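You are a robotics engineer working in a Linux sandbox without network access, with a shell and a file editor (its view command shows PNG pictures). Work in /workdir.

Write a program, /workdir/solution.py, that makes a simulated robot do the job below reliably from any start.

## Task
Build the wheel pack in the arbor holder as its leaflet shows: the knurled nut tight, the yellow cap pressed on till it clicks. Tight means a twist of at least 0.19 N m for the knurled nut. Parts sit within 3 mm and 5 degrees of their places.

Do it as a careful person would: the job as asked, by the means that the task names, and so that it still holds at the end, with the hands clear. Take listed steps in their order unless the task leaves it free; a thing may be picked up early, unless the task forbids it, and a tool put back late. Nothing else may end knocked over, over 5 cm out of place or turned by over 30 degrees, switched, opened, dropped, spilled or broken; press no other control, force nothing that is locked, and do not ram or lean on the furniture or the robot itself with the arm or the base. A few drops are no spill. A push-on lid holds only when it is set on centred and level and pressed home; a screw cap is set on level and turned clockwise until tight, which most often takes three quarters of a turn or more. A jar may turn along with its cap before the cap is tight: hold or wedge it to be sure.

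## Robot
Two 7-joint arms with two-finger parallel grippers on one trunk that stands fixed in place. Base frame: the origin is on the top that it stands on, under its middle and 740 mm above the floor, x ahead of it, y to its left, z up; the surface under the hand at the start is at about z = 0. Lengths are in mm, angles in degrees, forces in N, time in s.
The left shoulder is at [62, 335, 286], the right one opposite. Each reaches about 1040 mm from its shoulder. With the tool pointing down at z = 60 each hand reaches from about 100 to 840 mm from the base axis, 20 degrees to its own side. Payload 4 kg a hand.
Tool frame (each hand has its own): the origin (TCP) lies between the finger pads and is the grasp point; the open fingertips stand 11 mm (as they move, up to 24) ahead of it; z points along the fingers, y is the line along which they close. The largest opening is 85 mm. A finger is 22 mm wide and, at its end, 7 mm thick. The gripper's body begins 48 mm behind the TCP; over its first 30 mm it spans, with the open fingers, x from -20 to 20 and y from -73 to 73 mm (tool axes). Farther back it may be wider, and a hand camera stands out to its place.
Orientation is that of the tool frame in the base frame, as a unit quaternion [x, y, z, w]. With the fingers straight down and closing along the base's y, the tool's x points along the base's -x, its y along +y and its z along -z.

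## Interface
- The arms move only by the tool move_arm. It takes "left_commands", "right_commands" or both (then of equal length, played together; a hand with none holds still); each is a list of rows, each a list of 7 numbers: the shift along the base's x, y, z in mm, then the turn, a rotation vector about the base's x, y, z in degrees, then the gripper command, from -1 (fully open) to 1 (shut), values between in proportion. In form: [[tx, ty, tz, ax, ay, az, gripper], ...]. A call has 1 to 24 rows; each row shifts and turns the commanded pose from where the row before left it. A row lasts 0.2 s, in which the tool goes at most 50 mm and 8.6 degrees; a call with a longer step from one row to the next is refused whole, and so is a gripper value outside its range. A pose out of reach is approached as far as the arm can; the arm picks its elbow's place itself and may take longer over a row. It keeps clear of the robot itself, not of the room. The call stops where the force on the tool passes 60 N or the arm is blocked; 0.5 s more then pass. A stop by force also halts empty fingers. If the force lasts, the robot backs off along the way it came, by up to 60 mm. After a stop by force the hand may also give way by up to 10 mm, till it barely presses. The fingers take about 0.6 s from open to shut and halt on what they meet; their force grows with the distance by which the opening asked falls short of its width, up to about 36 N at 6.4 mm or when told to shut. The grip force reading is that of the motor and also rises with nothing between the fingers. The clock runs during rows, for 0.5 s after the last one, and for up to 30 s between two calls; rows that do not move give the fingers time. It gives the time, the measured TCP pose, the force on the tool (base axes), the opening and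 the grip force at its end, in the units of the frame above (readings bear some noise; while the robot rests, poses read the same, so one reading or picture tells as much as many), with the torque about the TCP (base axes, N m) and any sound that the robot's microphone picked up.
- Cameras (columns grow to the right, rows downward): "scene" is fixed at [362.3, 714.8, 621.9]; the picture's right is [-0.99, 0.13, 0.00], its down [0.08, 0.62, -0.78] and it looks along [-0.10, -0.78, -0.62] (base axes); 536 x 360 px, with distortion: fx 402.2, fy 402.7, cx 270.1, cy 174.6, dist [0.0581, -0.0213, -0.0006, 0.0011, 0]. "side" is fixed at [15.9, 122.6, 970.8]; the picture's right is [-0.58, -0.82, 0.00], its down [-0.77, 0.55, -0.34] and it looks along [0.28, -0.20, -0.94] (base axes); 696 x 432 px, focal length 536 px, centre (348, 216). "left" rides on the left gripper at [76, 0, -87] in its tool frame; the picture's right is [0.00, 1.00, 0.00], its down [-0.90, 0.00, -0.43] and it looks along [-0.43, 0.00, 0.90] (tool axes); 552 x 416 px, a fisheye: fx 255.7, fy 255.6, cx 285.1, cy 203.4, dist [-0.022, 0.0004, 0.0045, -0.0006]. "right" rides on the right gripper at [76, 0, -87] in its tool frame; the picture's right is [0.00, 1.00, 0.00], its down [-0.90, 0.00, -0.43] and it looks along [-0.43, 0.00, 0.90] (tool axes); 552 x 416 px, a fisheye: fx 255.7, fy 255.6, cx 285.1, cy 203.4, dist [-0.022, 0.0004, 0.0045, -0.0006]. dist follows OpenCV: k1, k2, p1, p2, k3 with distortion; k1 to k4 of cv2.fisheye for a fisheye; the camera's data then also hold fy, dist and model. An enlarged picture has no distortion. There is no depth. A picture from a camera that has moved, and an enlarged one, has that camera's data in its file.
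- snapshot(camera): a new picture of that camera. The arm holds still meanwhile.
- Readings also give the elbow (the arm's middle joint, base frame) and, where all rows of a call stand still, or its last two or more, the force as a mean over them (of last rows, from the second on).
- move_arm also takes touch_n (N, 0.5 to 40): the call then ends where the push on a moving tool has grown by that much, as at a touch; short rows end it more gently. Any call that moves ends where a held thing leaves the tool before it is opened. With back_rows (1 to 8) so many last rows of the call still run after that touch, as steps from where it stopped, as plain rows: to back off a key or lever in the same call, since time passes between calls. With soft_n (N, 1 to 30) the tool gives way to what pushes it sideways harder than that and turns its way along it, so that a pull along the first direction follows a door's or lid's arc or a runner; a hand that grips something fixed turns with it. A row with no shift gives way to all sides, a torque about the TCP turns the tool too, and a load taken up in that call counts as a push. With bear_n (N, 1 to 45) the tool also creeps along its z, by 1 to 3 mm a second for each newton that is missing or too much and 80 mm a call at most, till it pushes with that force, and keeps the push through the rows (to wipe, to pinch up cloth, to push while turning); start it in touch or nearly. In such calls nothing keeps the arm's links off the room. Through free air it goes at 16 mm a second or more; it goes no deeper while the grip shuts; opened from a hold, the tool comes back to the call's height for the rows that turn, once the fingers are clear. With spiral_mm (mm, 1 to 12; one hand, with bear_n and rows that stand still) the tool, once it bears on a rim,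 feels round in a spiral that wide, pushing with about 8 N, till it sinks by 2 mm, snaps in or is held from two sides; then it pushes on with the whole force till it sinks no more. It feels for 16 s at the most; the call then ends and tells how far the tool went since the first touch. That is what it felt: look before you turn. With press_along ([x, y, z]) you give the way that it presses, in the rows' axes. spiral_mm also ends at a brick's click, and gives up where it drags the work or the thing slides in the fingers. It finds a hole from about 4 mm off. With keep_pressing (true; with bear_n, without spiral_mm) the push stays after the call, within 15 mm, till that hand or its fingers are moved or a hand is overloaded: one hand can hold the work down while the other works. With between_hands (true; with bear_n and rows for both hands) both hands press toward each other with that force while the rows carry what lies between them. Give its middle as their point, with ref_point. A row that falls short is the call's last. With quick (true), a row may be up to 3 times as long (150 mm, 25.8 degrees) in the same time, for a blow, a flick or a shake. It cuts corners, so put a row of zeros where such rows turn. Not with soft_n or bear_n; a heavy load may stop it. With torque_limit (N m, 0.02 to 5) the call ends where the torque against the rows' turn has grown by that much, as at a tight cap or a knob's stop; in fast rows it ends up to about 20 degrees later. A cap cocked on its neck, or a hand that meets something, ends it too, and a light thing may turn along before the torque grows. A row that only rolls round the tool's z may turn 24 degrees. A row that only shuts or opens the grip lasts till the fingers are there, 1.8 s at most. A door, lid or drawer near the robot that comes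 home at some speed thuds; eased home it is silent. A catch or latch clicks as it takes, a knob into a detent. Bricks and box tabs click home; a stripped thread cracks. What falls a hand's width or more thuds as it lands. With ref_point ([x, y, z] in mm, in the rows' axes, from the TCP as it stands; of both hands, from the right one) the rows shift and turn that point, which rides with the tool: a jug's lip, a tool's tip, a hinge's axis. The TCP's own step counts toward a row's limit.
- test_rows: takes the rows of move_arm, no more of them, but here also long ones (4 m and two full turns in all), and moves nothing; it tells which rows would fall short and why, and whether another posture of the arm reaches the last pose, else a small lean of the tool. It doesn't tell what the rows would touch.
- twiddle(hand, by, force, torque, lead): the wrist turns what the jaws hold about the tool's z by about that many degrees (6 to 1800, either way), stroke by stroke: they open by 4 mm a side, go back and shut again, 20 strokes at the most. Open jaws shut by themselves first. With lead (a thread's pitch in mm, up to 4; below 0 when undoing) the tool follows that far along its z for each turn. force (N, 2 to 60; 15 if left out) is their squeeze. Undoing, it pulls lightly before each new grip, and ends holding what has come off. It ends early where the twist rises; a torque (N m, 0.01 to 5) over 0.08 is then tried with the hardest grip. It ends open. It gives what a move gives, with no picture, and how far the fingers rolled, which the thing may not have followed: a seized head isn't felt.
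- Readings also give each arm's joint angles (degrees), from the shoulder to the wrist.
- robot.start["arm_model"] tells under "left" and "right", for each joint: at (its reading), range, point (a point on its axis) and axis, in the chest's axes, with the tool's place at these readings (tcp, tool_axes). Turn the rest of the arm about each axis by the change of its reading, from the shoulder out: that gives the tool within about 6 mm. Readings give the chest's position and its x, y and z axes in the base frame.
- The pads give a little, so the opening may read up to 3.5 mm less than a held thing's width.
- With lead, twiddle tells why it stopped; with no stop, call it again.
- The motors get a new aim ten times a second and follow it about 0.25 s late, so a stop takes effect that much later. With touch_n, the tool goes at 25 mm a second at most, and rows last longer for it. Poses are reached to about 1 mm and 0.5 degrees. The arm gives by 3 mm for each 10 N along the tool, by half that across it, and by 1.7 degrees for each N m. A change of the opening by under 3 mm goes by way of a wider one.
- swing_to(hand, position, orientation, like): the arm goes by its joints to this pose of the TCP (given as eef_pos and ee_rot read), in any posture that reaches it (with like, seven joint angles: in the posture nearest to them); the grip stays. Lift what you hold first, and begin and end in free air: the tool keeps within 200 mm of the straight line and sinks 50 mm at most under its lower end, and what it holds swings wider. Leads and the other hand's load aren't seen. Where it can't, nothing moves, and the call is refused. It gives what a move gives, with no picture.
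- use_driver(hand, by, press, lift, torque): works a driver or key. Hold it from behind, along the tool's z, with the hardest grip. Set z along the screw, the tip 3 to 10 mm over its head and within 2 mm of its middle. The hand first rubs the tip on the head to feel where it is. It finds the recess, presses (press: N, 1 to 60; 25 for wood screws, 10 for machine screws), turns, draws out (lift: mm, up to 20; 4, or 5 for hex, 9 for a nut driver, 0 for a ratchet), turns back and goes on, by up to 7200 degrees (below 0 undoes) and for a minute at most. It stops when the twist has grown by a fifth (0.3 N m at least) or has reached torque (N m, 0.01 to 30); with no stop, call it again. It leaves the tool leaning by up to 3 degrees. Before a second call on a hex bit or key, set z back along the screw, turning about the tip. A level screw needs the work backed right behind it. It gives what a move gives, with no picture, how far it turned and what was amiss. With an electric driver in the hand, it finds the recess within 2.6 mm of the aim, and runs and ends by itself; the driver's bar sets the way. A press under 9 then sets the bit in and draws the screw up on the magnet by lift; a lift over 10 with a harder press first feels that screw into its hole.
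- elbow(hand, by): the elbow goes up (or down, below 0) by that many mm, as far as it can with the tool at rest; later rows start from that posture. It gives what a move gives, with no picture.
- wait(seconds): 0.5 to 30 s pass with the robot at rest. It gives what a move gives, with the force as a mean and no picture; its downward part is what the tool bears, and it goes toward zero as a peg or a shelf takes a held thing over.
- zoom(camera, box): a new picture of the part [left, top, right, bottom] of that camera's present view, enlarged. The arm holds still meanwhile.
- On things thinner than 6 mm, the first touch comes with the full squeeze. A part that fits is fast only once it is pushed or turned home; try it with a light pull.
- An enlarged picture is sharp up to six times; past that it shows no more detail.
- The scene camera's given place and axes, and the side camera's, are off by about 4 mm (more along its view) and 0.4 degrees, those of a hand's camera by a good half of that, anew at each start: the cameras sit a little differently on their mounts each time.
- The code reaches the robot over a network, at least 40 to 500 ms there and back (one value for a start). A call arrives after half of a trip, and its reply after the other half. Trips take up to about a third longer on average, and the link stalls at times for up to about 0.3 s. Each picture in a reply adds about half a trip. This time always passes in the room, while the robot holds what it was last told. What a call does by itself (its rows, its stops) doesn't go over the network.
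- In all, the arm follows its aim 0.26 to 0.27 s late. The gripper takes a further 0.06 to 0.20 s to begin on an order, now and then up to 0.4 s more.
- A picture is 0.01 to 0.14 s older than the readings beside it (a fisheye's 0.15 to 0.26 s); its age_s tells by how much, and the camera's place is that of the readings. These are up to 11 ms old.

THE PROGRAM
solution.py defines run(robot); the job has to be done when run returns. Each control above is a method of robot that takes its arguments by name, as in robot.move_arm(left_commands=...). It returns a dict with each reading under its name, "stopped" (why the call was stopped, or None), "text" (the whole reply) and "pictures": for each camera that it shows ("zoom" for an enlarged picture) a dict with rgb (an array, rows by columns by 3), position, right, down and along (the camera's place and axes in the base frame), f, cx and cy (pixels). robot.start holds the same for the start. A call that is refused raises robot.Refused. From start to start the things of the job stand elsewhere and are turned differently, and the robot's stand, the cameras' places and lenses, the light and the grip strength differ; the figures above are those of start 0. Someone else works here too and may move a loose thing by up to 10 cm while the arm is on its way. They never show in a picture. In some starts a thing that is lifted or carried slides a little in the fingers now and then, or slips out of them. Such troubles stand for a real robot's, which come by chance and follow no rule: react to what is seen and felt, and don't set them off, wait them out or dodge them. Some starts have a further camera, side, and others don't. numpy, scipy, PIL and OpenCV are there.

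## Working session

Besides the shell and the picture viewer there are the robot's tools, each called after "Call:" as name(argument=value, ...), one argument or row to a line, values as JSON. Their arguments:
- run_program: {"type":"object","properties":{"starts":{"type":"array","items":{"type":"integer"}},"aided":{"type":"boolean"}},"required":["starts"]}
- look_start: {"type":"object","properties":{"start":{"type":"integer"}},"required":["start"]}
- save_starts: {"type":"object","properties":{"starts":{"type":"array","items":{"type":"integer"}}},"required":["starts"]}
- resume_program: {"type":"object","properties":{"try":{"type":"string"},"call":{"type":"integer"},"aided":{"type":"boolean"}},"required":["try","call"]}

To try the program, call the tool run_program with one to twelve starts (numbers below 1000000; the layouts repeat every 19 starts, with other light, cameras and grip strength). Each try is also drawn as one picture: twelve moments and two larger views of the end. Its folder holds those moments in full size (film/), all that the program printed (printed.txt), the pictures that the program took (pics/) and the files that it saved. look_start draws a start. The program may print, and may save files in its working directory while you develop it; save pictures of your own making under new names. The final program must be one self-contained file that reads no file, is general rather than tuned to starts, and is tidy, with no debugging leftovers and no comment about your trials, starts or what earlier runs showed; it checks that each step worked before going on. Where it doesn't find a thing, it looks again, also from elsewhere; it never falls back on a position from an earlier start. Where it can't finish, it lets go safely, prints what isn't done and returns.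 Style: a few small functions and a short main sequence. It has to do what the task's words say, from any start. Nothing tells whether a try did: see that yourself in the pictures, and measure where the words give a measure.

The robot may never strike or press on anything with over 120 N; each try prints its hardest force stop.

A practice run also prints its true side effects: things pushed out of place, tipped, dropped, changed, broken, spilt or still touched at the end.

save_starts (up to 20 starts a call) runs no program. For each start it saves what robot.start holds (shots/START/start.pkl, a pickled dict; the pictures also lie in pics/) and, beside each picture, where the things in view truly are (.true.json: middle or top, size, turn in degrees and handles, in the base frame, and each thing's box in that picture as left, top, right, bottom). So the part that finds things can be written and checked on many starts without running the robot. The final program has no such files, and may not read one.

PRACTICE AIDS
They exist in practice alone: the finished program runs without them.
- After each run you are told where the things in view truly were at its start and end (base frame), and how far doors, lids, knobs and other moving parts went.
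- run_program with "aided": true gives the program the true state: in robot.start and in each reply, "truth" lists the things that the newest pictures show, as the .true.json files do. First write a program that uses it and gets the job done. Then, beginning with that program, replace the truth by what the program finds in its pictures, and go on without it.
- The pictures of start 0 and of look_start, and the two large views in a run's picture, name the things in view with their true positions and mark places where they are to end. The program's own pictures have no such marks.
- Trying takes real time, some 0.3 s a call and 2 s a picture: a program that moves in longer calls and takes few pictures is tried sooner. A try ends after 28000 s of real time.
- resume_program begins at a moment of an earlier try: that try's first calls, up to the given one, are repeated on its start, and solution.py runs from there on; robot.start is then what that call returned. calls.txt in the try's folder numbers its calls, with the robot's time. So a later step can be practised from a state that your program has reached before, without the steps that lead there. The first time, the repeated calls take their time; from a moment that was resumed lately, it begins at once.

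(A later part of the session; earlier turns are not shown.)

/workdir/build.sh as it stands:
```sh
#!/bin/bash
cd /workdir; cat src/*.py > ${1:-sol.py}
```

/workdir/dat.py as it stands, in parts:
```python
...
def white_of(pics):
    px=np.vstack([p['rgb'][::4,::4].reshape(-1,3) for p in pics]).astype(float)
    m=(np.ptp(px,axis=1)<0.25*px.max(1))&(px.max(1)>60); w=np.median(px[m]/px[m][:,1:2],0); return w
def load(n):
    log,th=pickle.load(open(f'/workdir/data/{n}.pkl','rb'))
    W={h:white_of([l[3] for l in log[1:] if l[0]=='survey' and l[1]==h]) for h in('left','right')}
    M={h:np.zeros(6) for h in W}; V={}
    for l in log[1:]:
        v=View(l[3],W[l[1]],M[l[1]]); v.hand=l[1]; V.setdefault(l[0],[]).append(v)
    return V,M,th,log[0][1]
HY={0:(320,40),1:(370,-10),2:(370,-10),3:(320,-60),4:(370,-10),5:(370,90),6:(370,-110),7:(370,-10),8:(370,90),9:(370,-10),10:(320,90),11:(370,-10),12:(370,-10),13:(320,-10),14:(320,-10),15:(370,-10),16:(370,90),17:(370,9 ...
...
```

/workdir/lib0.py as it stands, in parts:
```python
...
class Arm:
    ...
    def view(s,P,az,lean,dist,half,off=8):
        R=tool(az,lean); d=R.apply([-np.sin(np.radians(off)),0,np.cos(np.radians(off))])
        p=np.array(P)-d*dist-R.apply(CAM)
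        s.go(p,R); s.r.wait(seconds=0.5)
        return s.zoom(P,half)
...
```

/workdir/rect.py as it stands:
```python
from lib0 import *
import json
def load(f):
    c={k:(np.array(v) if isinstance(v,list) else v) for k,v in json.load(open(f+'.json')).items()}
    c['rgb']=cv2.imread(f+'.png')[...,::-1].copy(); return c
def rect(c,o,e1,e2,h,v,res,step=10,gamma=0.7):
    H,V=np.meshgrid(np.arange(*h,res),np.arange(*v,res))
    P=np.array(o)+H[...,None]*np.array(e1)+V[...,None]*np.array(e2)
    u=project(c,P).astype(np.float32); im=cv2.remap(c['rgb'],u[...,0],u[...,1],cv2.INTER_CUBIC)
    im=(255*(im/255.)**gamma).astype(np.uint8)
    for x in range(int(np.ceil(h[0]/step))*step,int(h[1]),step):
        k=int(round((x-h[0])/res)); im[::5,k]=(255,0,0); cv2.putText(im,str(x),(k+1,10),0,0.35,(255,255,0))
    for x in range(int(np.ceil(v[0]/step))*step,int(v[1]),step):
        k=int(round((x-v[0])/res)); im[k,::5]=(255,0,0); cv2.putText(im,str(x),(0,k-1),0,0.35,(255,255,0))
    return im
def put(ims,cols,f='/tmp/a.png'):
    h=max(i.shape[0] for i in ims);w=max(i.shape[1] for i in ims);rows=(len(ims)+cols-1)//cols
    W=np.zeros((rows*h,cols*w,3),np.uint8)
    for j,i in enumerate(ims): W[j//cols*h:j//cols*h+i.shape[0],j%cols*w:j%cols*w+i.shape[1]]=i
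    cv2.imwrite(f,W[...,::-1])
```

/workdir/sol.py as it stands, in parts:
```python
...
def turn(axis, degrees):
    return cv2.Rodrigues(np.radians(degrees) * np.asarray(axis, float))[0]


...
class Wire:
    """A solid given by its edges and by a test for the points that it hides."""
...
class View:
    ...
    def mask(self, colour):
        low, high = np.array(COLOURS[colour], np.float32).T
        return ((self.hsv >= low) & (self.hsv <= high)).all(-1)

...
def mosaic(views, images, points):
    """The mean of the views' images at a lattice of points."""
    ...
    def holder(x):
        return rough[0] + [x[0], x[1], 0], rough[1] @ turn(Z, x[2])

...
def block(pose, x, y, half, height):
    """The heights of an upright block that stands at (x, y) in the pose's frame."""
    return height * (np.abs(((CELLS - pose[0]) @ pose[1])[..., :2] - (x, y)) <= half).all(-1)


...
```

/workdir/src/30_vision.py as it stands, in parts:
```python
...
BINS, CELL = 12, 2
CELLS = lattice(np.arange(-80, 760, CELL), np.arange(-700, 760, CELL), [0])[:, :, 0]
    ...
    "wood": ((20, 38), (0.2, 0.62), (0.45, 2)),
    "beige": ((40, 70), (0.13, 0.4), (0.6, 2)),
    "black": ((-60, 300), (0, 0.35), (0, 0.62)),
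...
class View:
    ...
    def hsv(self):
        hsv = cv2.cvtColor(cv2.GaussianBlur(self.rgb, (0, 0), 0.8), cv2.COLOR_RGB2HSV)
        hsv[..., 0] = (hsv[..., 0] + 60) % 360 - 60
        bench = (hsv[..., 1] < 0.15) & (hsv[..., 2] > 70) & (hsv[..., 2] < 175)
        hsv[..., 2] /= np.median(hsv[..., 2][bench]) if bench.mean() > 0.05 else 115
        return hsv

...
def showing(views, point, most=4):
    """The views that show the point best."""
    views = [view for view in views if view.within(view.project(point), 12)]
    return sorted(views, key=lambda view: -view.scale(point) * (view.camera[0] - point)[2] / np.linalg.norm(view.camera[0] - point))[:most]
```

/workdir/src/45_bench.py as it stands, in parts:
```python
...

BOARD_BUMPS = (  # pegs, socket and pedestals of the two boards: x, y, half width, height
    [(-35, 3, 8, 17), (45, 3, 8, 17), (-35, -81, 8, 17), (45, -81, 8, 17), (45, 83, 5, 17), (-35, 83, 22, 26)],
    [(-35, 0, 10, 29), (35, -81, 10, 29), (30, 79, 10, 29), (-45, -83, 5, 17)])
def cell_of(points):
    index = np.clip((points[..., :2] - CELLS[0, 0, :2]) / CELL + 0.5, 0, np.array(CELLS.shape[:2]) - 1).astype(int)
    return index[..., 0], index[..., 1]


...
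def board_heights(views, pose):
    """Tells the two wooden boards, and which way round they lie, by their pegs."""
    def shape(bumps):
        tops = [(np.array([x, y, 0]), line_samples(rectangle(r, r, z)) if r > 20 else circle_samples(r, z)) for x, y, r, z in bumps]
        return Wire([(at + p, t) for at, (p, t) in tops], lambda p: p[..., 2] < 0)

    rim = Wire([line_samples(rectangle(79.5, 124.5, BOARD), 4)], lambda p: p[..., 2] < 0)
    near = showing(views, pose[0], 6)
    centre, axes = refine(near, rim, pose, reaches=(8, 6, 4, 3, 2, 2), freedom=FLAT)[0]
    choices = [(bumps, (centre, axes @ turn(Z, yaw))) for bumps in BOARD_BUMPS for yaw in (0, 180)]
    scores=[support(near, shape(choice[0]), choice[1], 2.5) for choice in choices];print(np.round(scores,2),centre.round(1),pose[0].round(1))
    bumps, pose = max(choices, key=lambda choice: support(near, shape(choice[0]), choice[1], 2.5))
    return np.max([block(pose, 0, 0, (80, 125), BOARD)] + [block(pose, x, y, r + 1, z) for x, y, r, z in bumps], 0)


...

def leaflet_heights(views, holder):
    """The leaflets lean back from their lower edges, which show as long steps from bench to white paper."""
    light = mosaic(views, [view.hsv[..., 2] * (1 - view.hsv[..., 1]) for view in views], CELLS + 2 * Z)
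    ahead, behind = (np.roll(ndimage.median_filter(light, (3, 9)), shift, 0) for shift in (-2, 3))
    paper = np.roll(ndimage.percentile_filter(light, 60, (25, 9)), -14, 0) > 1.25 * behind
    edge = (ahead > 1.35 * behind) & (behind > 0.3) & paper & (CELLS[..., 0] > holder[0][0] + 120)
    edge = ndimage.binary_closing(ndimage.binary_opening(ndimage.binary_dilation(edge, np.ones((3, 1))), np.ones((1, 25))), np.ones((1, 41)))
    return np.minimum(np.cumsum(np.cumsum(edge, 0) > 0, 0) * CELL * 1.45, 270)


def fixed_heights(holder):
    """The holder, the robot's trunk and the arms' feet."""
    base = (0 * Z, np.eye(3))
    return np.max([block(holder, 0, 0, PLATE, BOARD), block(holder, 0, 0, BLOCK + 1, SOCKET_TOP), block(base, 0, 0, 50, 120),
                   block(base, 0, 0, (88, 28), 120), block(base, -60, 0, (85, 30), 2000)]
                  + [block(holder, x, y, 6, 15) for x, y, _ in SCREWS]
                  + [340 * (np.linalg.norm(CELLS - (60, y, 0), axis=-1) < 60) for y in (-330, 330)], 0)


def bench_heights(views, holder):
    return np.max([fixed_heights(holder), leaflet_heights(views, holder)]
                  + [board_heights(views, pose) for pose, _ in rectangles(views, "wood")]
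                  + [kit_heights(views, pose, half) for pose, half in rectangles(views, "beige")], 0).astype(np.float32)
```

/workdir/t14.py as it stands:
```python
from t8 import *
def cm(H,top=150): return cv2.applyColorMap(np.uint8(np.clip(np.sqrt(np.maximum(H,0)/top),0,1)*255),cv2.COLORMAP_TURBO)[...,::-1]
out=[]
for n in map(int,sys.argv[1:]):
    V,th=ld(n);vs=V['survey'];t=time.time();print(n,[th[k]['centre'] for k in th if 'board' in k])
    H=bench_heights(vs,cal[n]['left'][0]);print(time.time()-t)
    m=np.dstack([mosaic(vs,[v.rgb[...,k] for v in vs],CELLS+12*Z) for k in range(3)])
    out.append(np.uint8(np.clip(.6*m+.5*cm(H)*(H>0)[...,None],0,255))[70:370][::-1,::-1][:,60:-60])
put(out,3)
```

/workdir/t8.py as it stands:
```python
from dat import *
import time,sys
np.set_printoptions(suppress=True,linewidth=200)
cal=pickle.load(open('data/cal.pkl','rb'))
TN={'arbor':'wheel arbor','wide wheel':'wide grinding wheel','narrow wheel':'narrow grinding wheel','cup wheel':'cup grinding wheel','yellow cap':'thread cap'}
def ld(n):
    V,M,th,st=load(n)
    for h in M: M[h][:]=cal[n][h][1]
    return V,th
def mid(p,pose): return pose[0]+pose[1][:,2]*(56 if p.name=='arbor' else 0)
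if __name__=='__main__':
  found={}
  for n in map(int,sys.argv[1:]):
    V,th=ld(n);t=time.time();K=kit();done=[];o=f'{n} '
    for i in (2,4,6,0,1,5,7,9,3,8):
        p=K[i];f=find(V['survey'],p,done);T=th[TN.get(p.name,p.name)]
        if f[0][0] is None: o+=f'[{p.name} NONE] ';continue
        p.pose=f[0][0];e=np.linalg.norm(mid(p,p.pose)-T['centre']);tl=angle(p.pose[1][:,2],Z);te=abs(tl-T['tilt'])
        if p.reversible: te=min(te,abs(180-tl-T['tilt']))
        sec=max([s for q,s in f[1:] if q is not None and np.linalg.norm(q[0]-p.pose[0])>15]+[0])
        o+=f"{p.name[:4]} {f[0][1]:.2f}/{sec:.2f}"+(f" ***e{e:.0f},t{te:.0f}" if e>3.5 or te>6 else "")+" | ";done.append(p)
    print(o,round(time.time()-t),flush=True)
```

View /tmp/a.png

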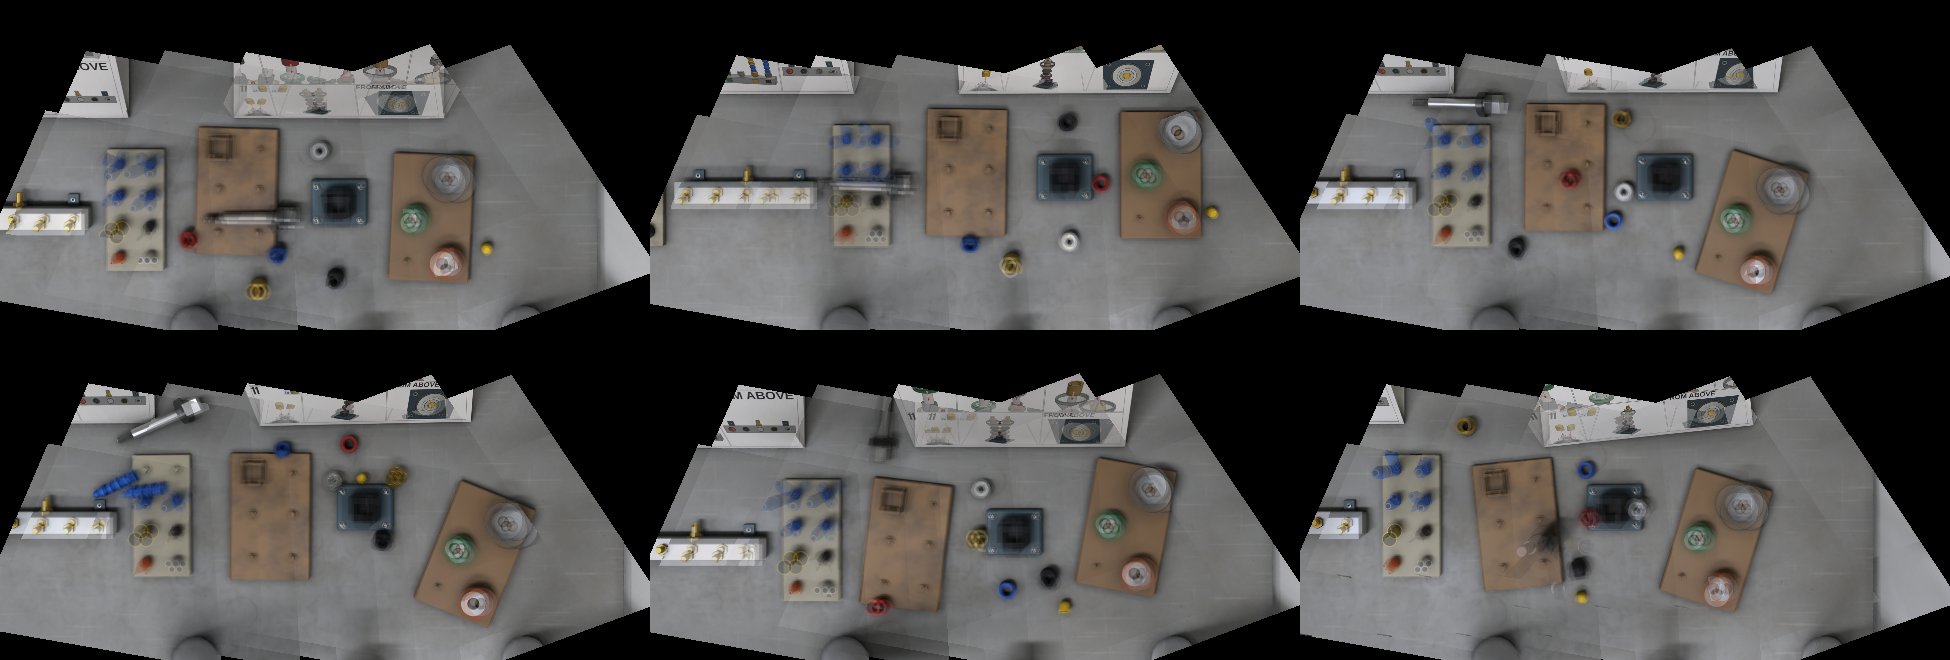

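```bash
cd /workdir && cat > t16.py <<'E'
from t8 import *
out=[]
for n in map(int,sys.argv[1:]):
    V,th=ld(n);vs=V['survey'];hy=HY[n%19]
    h=np.dstack([mosaic(vs,[v.hsv[...,k] for v in vs],CELLS+12*Z) for k in range(3)])
    b=block((np.array([hy[0]-20,hy[1]+403,0.]),np.eye(3)),0,0,(100,45),1)>0
    print(n,np.percentile(h[b],[25,50,75],axis=0).T.round(2).tolist(), 'bench sat',np.percentile(h[...,1][(h[...,1]<0.15)&(h[...,2]>0.5)],[50,90,97]).round(2))
    out.append(np.uint8(255*np.dstack([mosaic(vs,[v.mask('beige') for v in vs],CELLS+12*Z)]*3))[70:400][::-1,::-1][:,20:-60])
put(out,3)
E
python3 t16.py 19 25 26 30 32 35 21 22 23
```

```text
19 [[43.69, 44.77, 89.04], [0.1, 0.11, 0.24], [0.93, 1.13, 1.24]] bench sat [0.01 0.03 0.11]
25 [[43.37, 46.5, 106.94], [0.11, 0.13, 0.24], [0.82, 1.0, 1.13]] bench sat [0.01 0.03 0.11]
26 [[44.49, 45.6, 88.79], [0.12, 0.12, 0.23], [0.91, 1.06, 1.14]] bench sat [0.01 0.04 0.11]
30 [[45.23, 46.29, 88.52], [0.11, 0.12, 0.2], [0.88, 1.07, 1.17]] bench sat [0.02 0.04 0.11]
32 [[43.76, 45.25, 89.32], [0.1, 0.11, 0.23], [0.89, 1.11, 1.25]] bench sat [0.02 0.04 0.1 ]
35 [[44.05, 45.38, 85.88], [0.1, 0.11, 0.18], [0.95, 1.13, 1.24]] bench sat [0.02 0.04 0.1 ]
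21 [[42.64, 44.0, 88.28], [0.1, 0.11, 0.22], [0.94, 1.09, 1.17]] bench sat [0.02 0.04 0.11]
22 [[44.74, 46.04, 85.8], [0.11, 0.13, 0.24], [0.91, 1.07, 1.16]] bench sat [0.01 0.04 0.12]
23 [[43.6, 44.92, 88.8], [0.11, 0.12, 0.23], [0.9, 1.06, 1.14]] bench sat [0.01 0.03 0.11]
```

View /tmp/a.png

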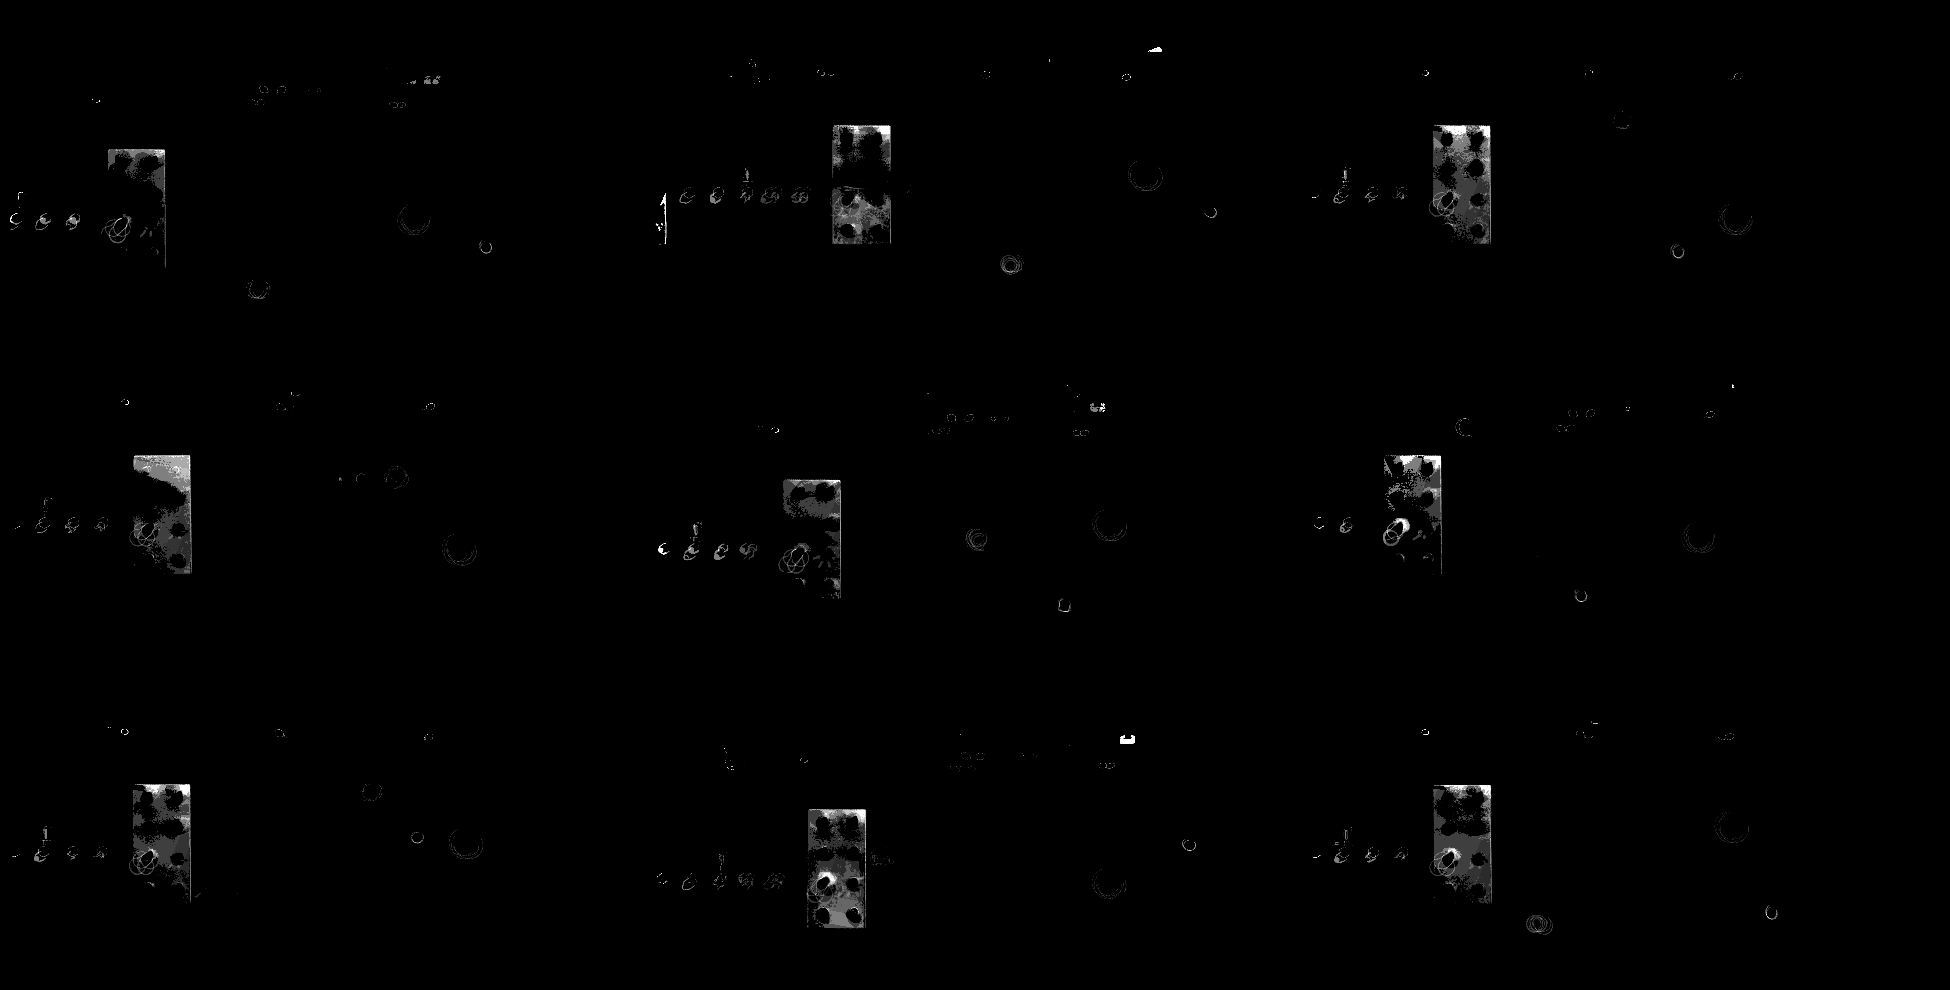

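```bash
cd /workdir && python3 - <<'E'
import re
s=open('src/30_vision.py').read()
s=s.replace('"beige": ((40, 70), (0.13, 0.4), (0.6, 2)),','"beige": ((35, 56), (0.065, 0.22), (0.6, 1.6)),')
open('src/30_vision.py','w').write(s)
s=open('src/45_bench.py').read()
a=s.index('    rim = Wire(');b=s.index('    bumps, pose = max(')
s=s[:a]+'''    near = showing(views, pose[0], 6)
    choices = [(bumps, (pose[0], pose[1] @ turn(Z, yaw))) for bumps in BOARD_BUMPS for yaw in (0, 180)]
'''+s[b:]
a=s.index('def leaflet_heights');b=s.index('def fixed_heights')
s=s[:a]+'''def leaflet_heights(views):
    """The leaflets lean back from their lower edges, which show as long steps from the grey bench to white paper."""
    light = mosaic(views, [view.hsv[..., 2] * (view.hsv[..., 1] < 0.15) for view in views], CELLS + 2 * Z)
    seen = mosaic(views, [np.ones(view.size[::-1]) for view in views], CELLS) > 0.5
    paper, bench = (np.roll(ndimage.uniform_filter(light, 3), shift, 0) for shift in (-3, 4))
    worth = np.where((paper > 1.2) & (paper > 1.3 * bench) & (bench > 0.4), 1.0, -0.5 * np.roll(seen, -3, 0))
    heights = np.zeros(light.shape)
    while True:
        turned = {yaw: CELLS @ turn(Z, yaw).T for yaw in np.arange(-15, 15.1, 0.5)}
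        sums = {yaw: ndimage.uniform_filter1d(worth[cell_of(cells)], 2 * LEAFLET // CELL, 1, mode="constant") for yaw, cells in turned.items()}
        yaw = max(sums, key=lambda yaw: sums[yaw].max())
        if sums[yaw].max() < 0.15:
            return heights
        local = (CELLS - turned[yaw].reshape(-1, 3)[sums[yaw].argmax()]) @ turn(Z, yaw)
        beside = np.abs(local[..., 1]) < LEAFLET + 3
        heights = np.maximum(heights, beside * np.clip(1.45 * (local[..., 0] + 4), 0, 270))
        worth[beside] = -0.5


'''+s[b:]
s=s.replace('leaflet_heights(views, holder)]','leaflet_heights(views)]').replace('BOARD_BUMPS = (','LEAFLET = 210  # half its width\nBOARD_BUMPS = (',1)
open('src/45_bench.py','w').write(s)
E
./build.sh; python3 t14.py 19 25 26 30 32 35 21 22 23 | cut -c1-100
```

```text
19 [[336.0, 245.0, 13.0], [285.0, -144.0, 15.0]]
3.688873767852783
25 [[370.0, -300.0, 15.0], [376.0, 86.0, 13.0]]
3.3704476356506348
26 [[386.0, 189.0, 13.0], [276.0, -184.0, 15.0]]
3.725425958633423
30 [[348.0, 180.0, 13.0], [273.0, -228.0, 15.0]]
3.6872146129608154
32 [[325.0, -232.0, 15.0], [291.0, 207.0, 13.0]]
3.767080545425415
35 [[300.0, -111.0, 15.0], [332.0, 285.0, 13.0]]
3.7669146060943604
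21 [[366.0, -243.0, 15.0], [279.0, 190.0, 13.0]]
3.6315202713012695
22 [[277.0, -232.0, 15.0], [324.0, 141.0, 13.0]]
3.5590736865997314
23 [[384.0, -179.0, 15.0], [343.0, 195.0, 13.0]]
3.8009941577911377
```

View /tmp/a.png

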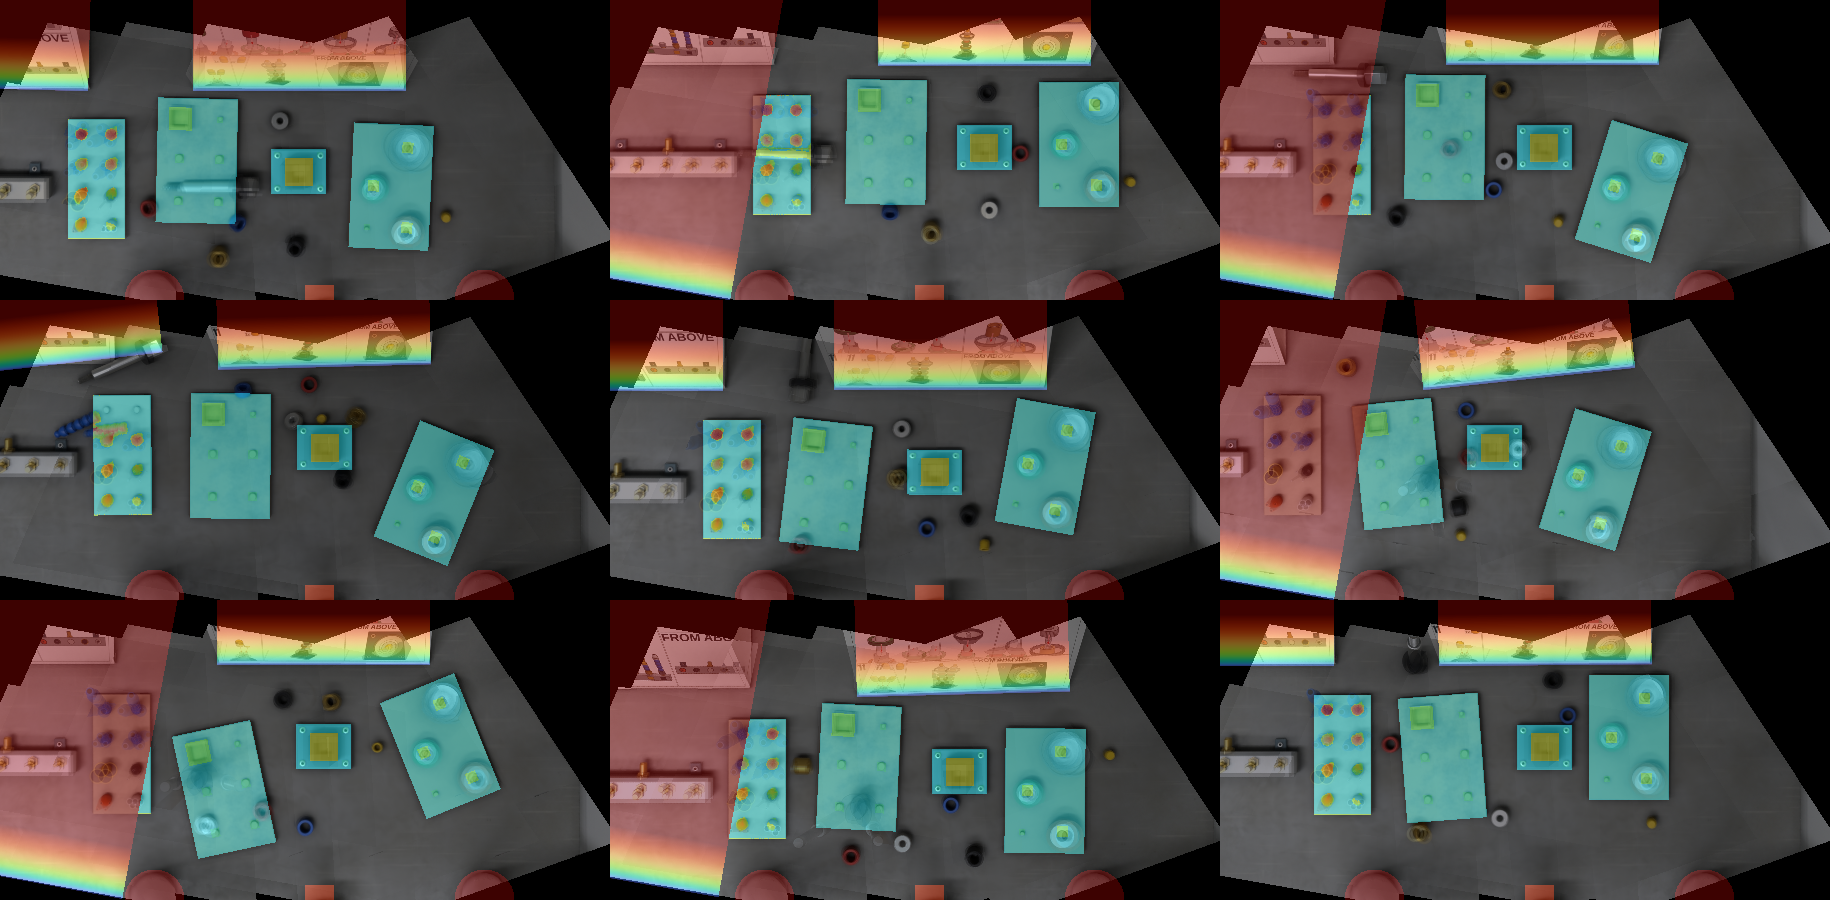

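```bash
cd /workdir && python3 - <<'E'
s=open('src/45_bench.py').read()
s=s.replace('''    worth = np.where((paper > 1.2) & (paper > 1.3 * bench) & (bench > 0.4), 1.0, -0.5 * np.roll(seen, -3, 0))
''','''    sheet = np.roll(ndimage.uniform_filter(np.float32(light > 1.2), (21, 3)), -12, 0) > 0.55
    step = sheet & (paper > 1.2) & (paper > 1.3 * bench) & (bench > 0.4) & (CELLS[..., 0] > holder[0][0] + 90)
    worth = np.where(step, 1.0, -0.5) * ndimage.binary_erosion(seen, iterations=10)
''').replace('def leaflet_heights(views):','def leaflet_heights(views, holder):').replace('leaflet_heights(views)]','leaflet_heights(views, holder)]').replace('.max() < 0.15:','.max() < 0.1:')
open('src/45_bench.py','w').write(s)
E
./build.sh; python3 t14.py 19 25 26 30 32 35 21 22 23 27 28 29 31 33 34 36 37| cut -c1-100 >/dev/null; python3 -c "
import cv2;a=cv2.imread('/tmp/a.png');cv2.imwrite('/tmp/a.png',cv2.resize(a,None,fx=.7,fy=.7,interpolation=cv2.INTER_AREA))"
```

```text
(no output)
```

View /tmp/a.png

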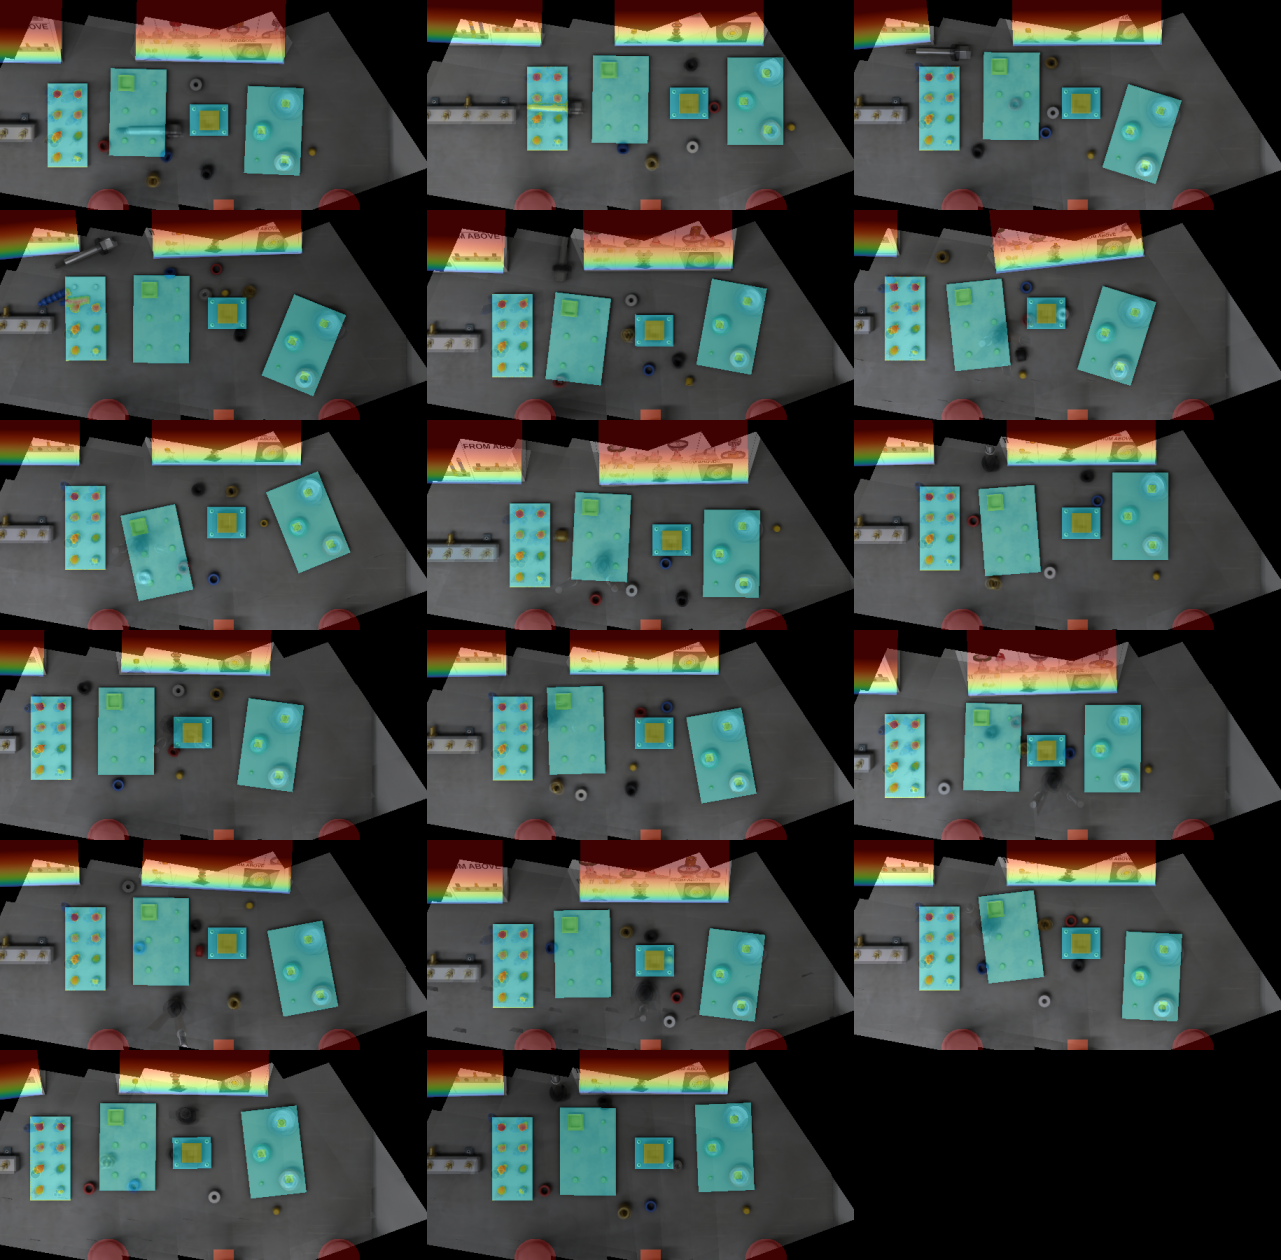

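```bash
cd /workdir; ls runs | tail -3; cut -c1-220 runs/011_start1/printed.txt | tail -42; tail -5 runs/011_start1/calls.txt
```

```text
010_start36
010_start37
011_start1
at t 25.3 [396.6 257.3 140.8] F [ 0.   0.1 -0.6] M [0.   0.06 0.  ] w 50.4 0.0 ["left joints allow a turn about the tool's z of: [230.0, -280.0]"]
shut t 26.7 [396.7 257.3 141. ] F [0.1 0.3 0.1] M [-0.03  0.02  0.01] w 19.6 39.3 ["left joints allow a turn about the tool's z of: [230.0, -280.0]"]
lift t 29.4 [394.9 256.3 303.2] F [-0.1  0.6 -5.4] M [ 0.   -0.02 -0.03] w 19.6 38.9 ["left joints allow a turn about the tool's z of: [150.0, -200.0]"]
above t 37.1 [365.3 -10.  202.5] F [-0.1  0.4 -6.5] M [-0.01 -0.03 -0.02] w 19.6 39.2 ["left joints allow a turn about the tool's z of: [280.0, -180.0]"]
   truth wheel arbor {'centre': [365.0, -10.0, 154.0], 'yaw': 90.0, 'tilt': 0}
  stop: stopped in row 13 (left hand): the force on the tool changed by as much as was asked; the commanded pose now lies on the row's line, as far along as the tool got
down t 40.8 [367.6 -10.  163.6] F [ 0.4  0.5 -5.7] M [-0.05 -0.01  0.  ] w 19.6 38.3 ["left joints allow a turn about the tool's z of: [280.0, -180.0]", "stopped in row 13 (left hand): the force on the tool changed by as
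open t 42.3 [368.1 -10.6 163.5] F [-0.8 -0.9  0.1] M [ 0.05 -0.05  0.02] w 50.1 0.1 ["left joints allow a turn about the tool's z of: [280.0, -180.0]"]
   truth wheel arbor {'centre': [365.0, -10.0, 114.0], 'yaw': 90.0, 'tilt': 0}
  stop: stopped in row 2 (left hand): the force on the tool passed its limit at 60 N (the readings are from after the stop); the commanded pose is now the measured one
  stop: stopped in row 1 (left hand): the force on the tool passed its limit at 60 N (the readings are from after the stop); the commanded pose is now the measured one
blue spacer t 57.3 [253.4  58.2  35.2] F [1.8 0.3 2.5] M [ 0.04 -0.06 -0.03] w 31.6 39.0 ["left joints allow a turn about the tool's z of: [270.0, -220.0]", 'stops so far: 2, the hardest at 60 N', 'stopped in row 1 (left
  stop: stopped in row 9 (left hand): the force on the tool changed by as much as was asked; the commanded pose now lies on the row's line, as far along as the tool got
down t 67.7 [364.8  -9.5 205.4] F [ 0.2 -0.4 -0.8] M [0.   0.03 0.  ] w 30.7 39.0 ["left joints allow a turn about the tool's z of: [250.0, -210.0]", 'stops so far: 2, the hardest at 60 N', "stopped in row 9 (left hand):
open t 69.1 [364.8  -9.5 205.4] F [-0.7  0.  -0.5] M [0.01 0.01 0.  ] w 43.7 0.1 ["left joints allow a turn about the tool's z of: [250.0, -210.0]", 'heard: thud', 'stops so far: 2, the hardest at 60 N']
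   truth blue spacer {'centre': [365.0, -10.0, 72.0], 'yaw': 167.0, 'tilt': 0}
wide grinding wheel t 87.4 [ 156.2 -177.   135.3] F [-0.5 -0.2  0.9] M [0.03 0.   0.  ] w 0.0 28.5 ["right joints allow a turn about the tool's z of: [170.0, -170.0]", 'stops so far: 2, the hardest at 60 N']
  stop: stopped in row 3 (right hand): the force on the tool changed by as much as was asked; the commanded pose now lies on the row's line, as far along as the tool got
down t 96.3 [364.1  -9.  229.5] F [-0.1 -1.1  0.2] M [-0.01  0.01 -0.02] w 0.0 29.4 ["right joints allow a turn about the tool's z of: [250.0, -220.0]", 'stops so far: 2, the hardest at 60 N', "stopped in row 3 (right ha
open t 97.9 [363.3  -7.8 229.3] F [0.2 0.2 0.3] M [-0.06 -0.01 -0.01] w 72.7 0.0 ["right joints allow a turn about the tool's z of: [250.0, -220.0]", 'stops so far: 2, the hardest at 60 N']
   truth wide grinding wheel {'centre': [158.0, -177.0, 30.0], 'yaw': -108.0, 'tilt': 0}
black spacer t 119.0 [202.7 157.9  39.3] F [ 0.6  0.1 -0.1] M [ 0.02 -0.01  0.03] w 30.9 38.8 ["left joints allow a turn about the tool's z of: [300.0, -80.0]", 'stops so far: 2, the hardest at 60 N']
Traceback (most recent call last):
  File "solution.py", line 24, in run
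    A_.swing([*H[:2],300],tool(az));A_.fine(H+[0,0,212+off],tool(az));A_.zoom()
    ~~~~~~~~^^^^^^^^^^^^^^^^^^^^^^^
  File "/workdir/exp0.py", line 38, in swing
    s.last=s.r.swing_to(hand=s.h,position=list(map(float,p)),orientation=Rot.from_matrix(R).as_quat().tolist(),like=ik0(s.h,p,R).tolist())
           ~~~~~~~~~~~~^^^^^^^^^^^^^^^^^^^^^^^^^^^^^^^^^^^^^^^^^^^^^^^^^^^^^^^^^^^^^^^^^^^^^^^^^^^^^^^^^^^^^^^^^^^^^^^^^^^^^^^^^^^^^^^^^^^
Refused: it found no way there; nothing moved
82 116.8 s move_arm
83 117.6 s move_arm
84 119.0 s move_arm
85 121.9 s move_arm
86 122.0 s zoom
```

```bash
cd /workdir && cat lib0.py | sed -n 1,60p; python3 - <<'E'
import pickle,numpy as np,sys
sys.path.insert(0,'/workdir')
from dat import white_of
for n in (19,21,25,30,33,36):
    log,th=pickle.load(open(f'/workdir/data/{n}.pkl','rb'))
    st=log[0][1]
    for h in('left','right'):
        print(n,h,white_of([st['pictures'][h]]).round(3),white_of([l[3] for l in log[1:] if l[0]=='survey' and l[1]==h]).round(3),white_of([[l[3] for l in log[1:] if l[0]=='survey' and l[1]==h][-1]]).round(3),st[h+'_eef_pos'],st[h+'_joint angles'])
print({k:v for k,v in st['pictures']['left'].items() if k!='rgb'})
print([k for k in st])
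E
```

```text
import numpy as np, cv2, pickle
from scipy.spatial.transform import Rotation as Rot
CAM=np.array([76,0,-87.])
def unit(v): v=np.asarray(v,float); return v/np.linalg.norm(v)
def project(c,P):
    P=np.asarray(P,float)-c['position']
    x,y,z=P@c['right'],P@c['down'],P@c['along']
    if c.get('model')=='fisheye':
        r=np.hypot(x,y)+1e-9; th=np.arctan2(r,z); k=c['dist']
        s=th*(1+k[0]*th**2+k[1]*th**4+k[2]*th**6+k[3]*th**8)/r
        x,y=x*s,y*s
    else:
        x,y=x/z,y/z
        if 'dist' in c:
            k1,k2,p1,p2,k3=c['dist']; r2=x*x+y*y; g=1+k1*r2+k2*r2*r2+k3*r2**3
            x,y=x*g+2*p1*x*y+p2*(r2+2*x*x),y*g+p1*(r2+2*y*y)+2*p2*x*y
    return np.stack([c['f']*x+c['cx'],c.get('fy',c['f'])*y+c['cy']],-1)
def tool(az,lean=0):
    # az: direction (deg) in which camera stands out; lean about tool y (camera looks straight down at lean=25)
    return Rot.from_euler('z',az-180,degrees=True)*Rot.from_quat([0,1,0,0])*Rot.from_euler('y',lean,degrees=True)
class Arm:
    def __init__(s,robot,h):
        s.r=robot;s.h=h;s.last=robot.start;s.g=-1
        s.p=np.array(s.last[h+'_eef_pos']);s.R=Rot.from_quat(s.last[h+'_ee_rot'])
    def go(s,p,R=None,step=45,**kw):
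        R=s.R if R is None else R
        d=np.array(p,float)-s.p;a=np.degrees((R*s.R.inv()).as_rotvec())
        n=int(max(1,np.ceil(np.linalg.norm(d)/step),np.ceil(np.linalg.norm(a)/8)))
        rows=[[*(d/n),*(a/n),s.g]]*n
        for i in range(0,n,24):
            s.last=s.r.move_arm(**{s.h+'_commands':rows[i:i+24]},**kw)
            if s.last['stopped']: print('STOP',s.last['stopped'])
        s.p=np.array(p,float);s.R=R
        if s.last['stopped']: s.p=np.array(s.last[s.h+'_eef_pos']);s.R=Rot.from_quat(s.last[s.h+'_ee_rot'])
        return s.last
    def cam(s):
        c=dict(s.r.start['pictures'][s.h]); c.pop('rgb')
        R0=Rot.from_quat(s.r.start[s.h+'_ee_rot']);p0=np.array(s.r.start[s.h+'_eef_pos']);D=s.R*R0.inv()
        c['position']=s.p+D.apply(c['position']-p0)
        for k in('right','down','along'): c[k]=D.apply(c[k])
        return c
    def zoom(s,P,half):
        c=s.cam();u=project(c,P);h=half*c['f']/np.linalg.norm(np.array(P)-c['position'])
        return s.r.zoom(camera=s.h,box=np.clip([u[0]-h,u[1]-h,u[0]+h,u[1]+h],0,[552,416,552,416]).tolist())
    def view(s,P,az,lean,dist,half,off=8):
        R=tool(az,lean); d=R.apply([-np.sin(np.radians(off)),0,np.cos(np.radians(off))])
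        p=np.array(P)-d*dist-R.apply(CAM)
        s.go(p,R); s.r.wait(seconds=0.5)
        return s.zoom(P,half)
def frame(z,x):
    z=unit(z);x=unit(np.array(x,float)-z*(np.array(x)@z));return Rot.from_matrix(np.stack([x,np.cross(z,x),z],1))
def fk(m,q,chest=(0,0,285.8)):
    R=np.eye(3);t=np.zeros(3);pts=[]
    for a,p,x,v in zip(m['at'],m['point'],m['axis'],q):
        p=np.array(p);pts.append(R@p+t+chest)
        D=Rot.from_rotvec(unit(x)*np.radians(v-a)).as_matrix()
        t=t+R@(p-D@p);R=R@D
    return R@m['tcp']+t+chest, R@np.array(m['tool_axes']).T, np.array(pts)
def ik(m,p,R,q0,q3=0):
    from scipy.optimize import least_squares
19 left [0.989 1.    1.024] [0.985 1.    1.027] [0.981 1.    1.027] [434.0, 151.7, 275.0] [4.8, 18.7, -27.8, 92.5, 9.1, 71.1, 145.7]
19 right [0.959 1.    1.02 ] [0.96  1.    1.019] [0.962 1.    1.019] [485.7, -244.1, 315.3] [-24.8, 26.6, -56.5, 82.8, 22.2, 82.3, 148.1]
21 left [0.983 1.    0.957] [0.982 1.    0.956] [0.98  1.    0.949] [437.5, 141.0, 328.2] [8.7, 17.3, -24.5, 83.6, 7.2, 80.6, 146.6]
21 right [1.061 1.    0.902] [1.064 1.    0.897] [1.065 1.    0.899] [386.8, -249.0, 356.1] [-50.3, 19.2, -85.1, 92.5, 19.2, 85.9, 144.0]
25 left [0.982 1.    1.005] [0.979 1.    1.008] [0.978 1.    1.008] [459.9, -2.5, 366.1] [33.8, 30.0, -11.7, 56.0, 5.9, 94.4, 136.4]
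25 right [0.989 1.    1.059] [0.991 1.    1.06 ] [0.995 1.    1.057] [433.1, -452.9, 262.9] [24.4, 19.5, 57.8, 99.9, -17.6, 70.3, -142.0]
30 left [1.    1.    0.983] [1.    1.    0.982] [1.   1.   0.98] [367.0, 83.3, 365.3] [25.0, 11.9, -17.4, 82.8, 3.6, 85.8, 137.6]
30 right [0.982 1.    0.989] [0.983 1.    0.988] [0.987 1.    0.988] [474.6, -265.0, 341.3] [-36.2, 34.4, -80.5, 81.2, 33.9, 91.9, 138.9]
33 left [0.992 1.    0.97 ] [0.993 1.    0.968] [0.992 1.    0.964] [456.2, -59.1, 366.1] [45.8, 35.4, 3.4, 45.9, -2.0, 98.7, 136.7]
33 right [1.037 1.    0.959] [1.043 1.    0.954] [1.045 1.    0.956] [424.4, -461.5, 333.5] [19.6, 13.1, 50.5, 90.9, -10.2, 80.7, -148.2]
36 left [0.978 1.    0.984] [0.976 1.    0.984] [0.974 1.    0.982] [427.1, 170.0, 363.1] [-13.5, 18.4, -52.0, 81.3, 14.4, 87.2, 142.3]
36 right [0.986 1.    0.979] [0.99  1.    0.975] [0.99  1.    0.977] [380.6, -258.3, 335.9] [-110.3, -44.2, -64.4, 97.0, -40.1, 102.1, -136.0]
{'position': array([351.4, 171.2, 449.3]), 'right': array([-7.e-04,  1.e+00, -5.e-04]), 'down': array([9.024e-01, 8.000e-04, 4.311e-01]), 'along': array([ 4.311e-01, -2.000e-04, -9.024e-01]), 'f': 255.7, 'cx': 285.1, 'cy': 203.4, 'fy': 255.6, 'dist': array([-0.022 ,  0.0004,  0.0045, -0.0006]), 'model': 'fisheye', 'age_s': 0.234}
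['stopped', 'text', 't', 'left_eef_pos', 'left_ee_rot', 'left_force', 'left_ft_torque', 'left_grip_width', 'left_gripper_force', 'left_joint angles', 'left_elbow', 'right_eef_pos', 'right_ee_rot', 'right_force', 'right_ft_torque', 'right_grip_width', 'right_gripper_force', 'right_joint angles', 'right_elbow', 'chest position', 'chest axes', 'truth', 'pictures', 'arm_model']
```

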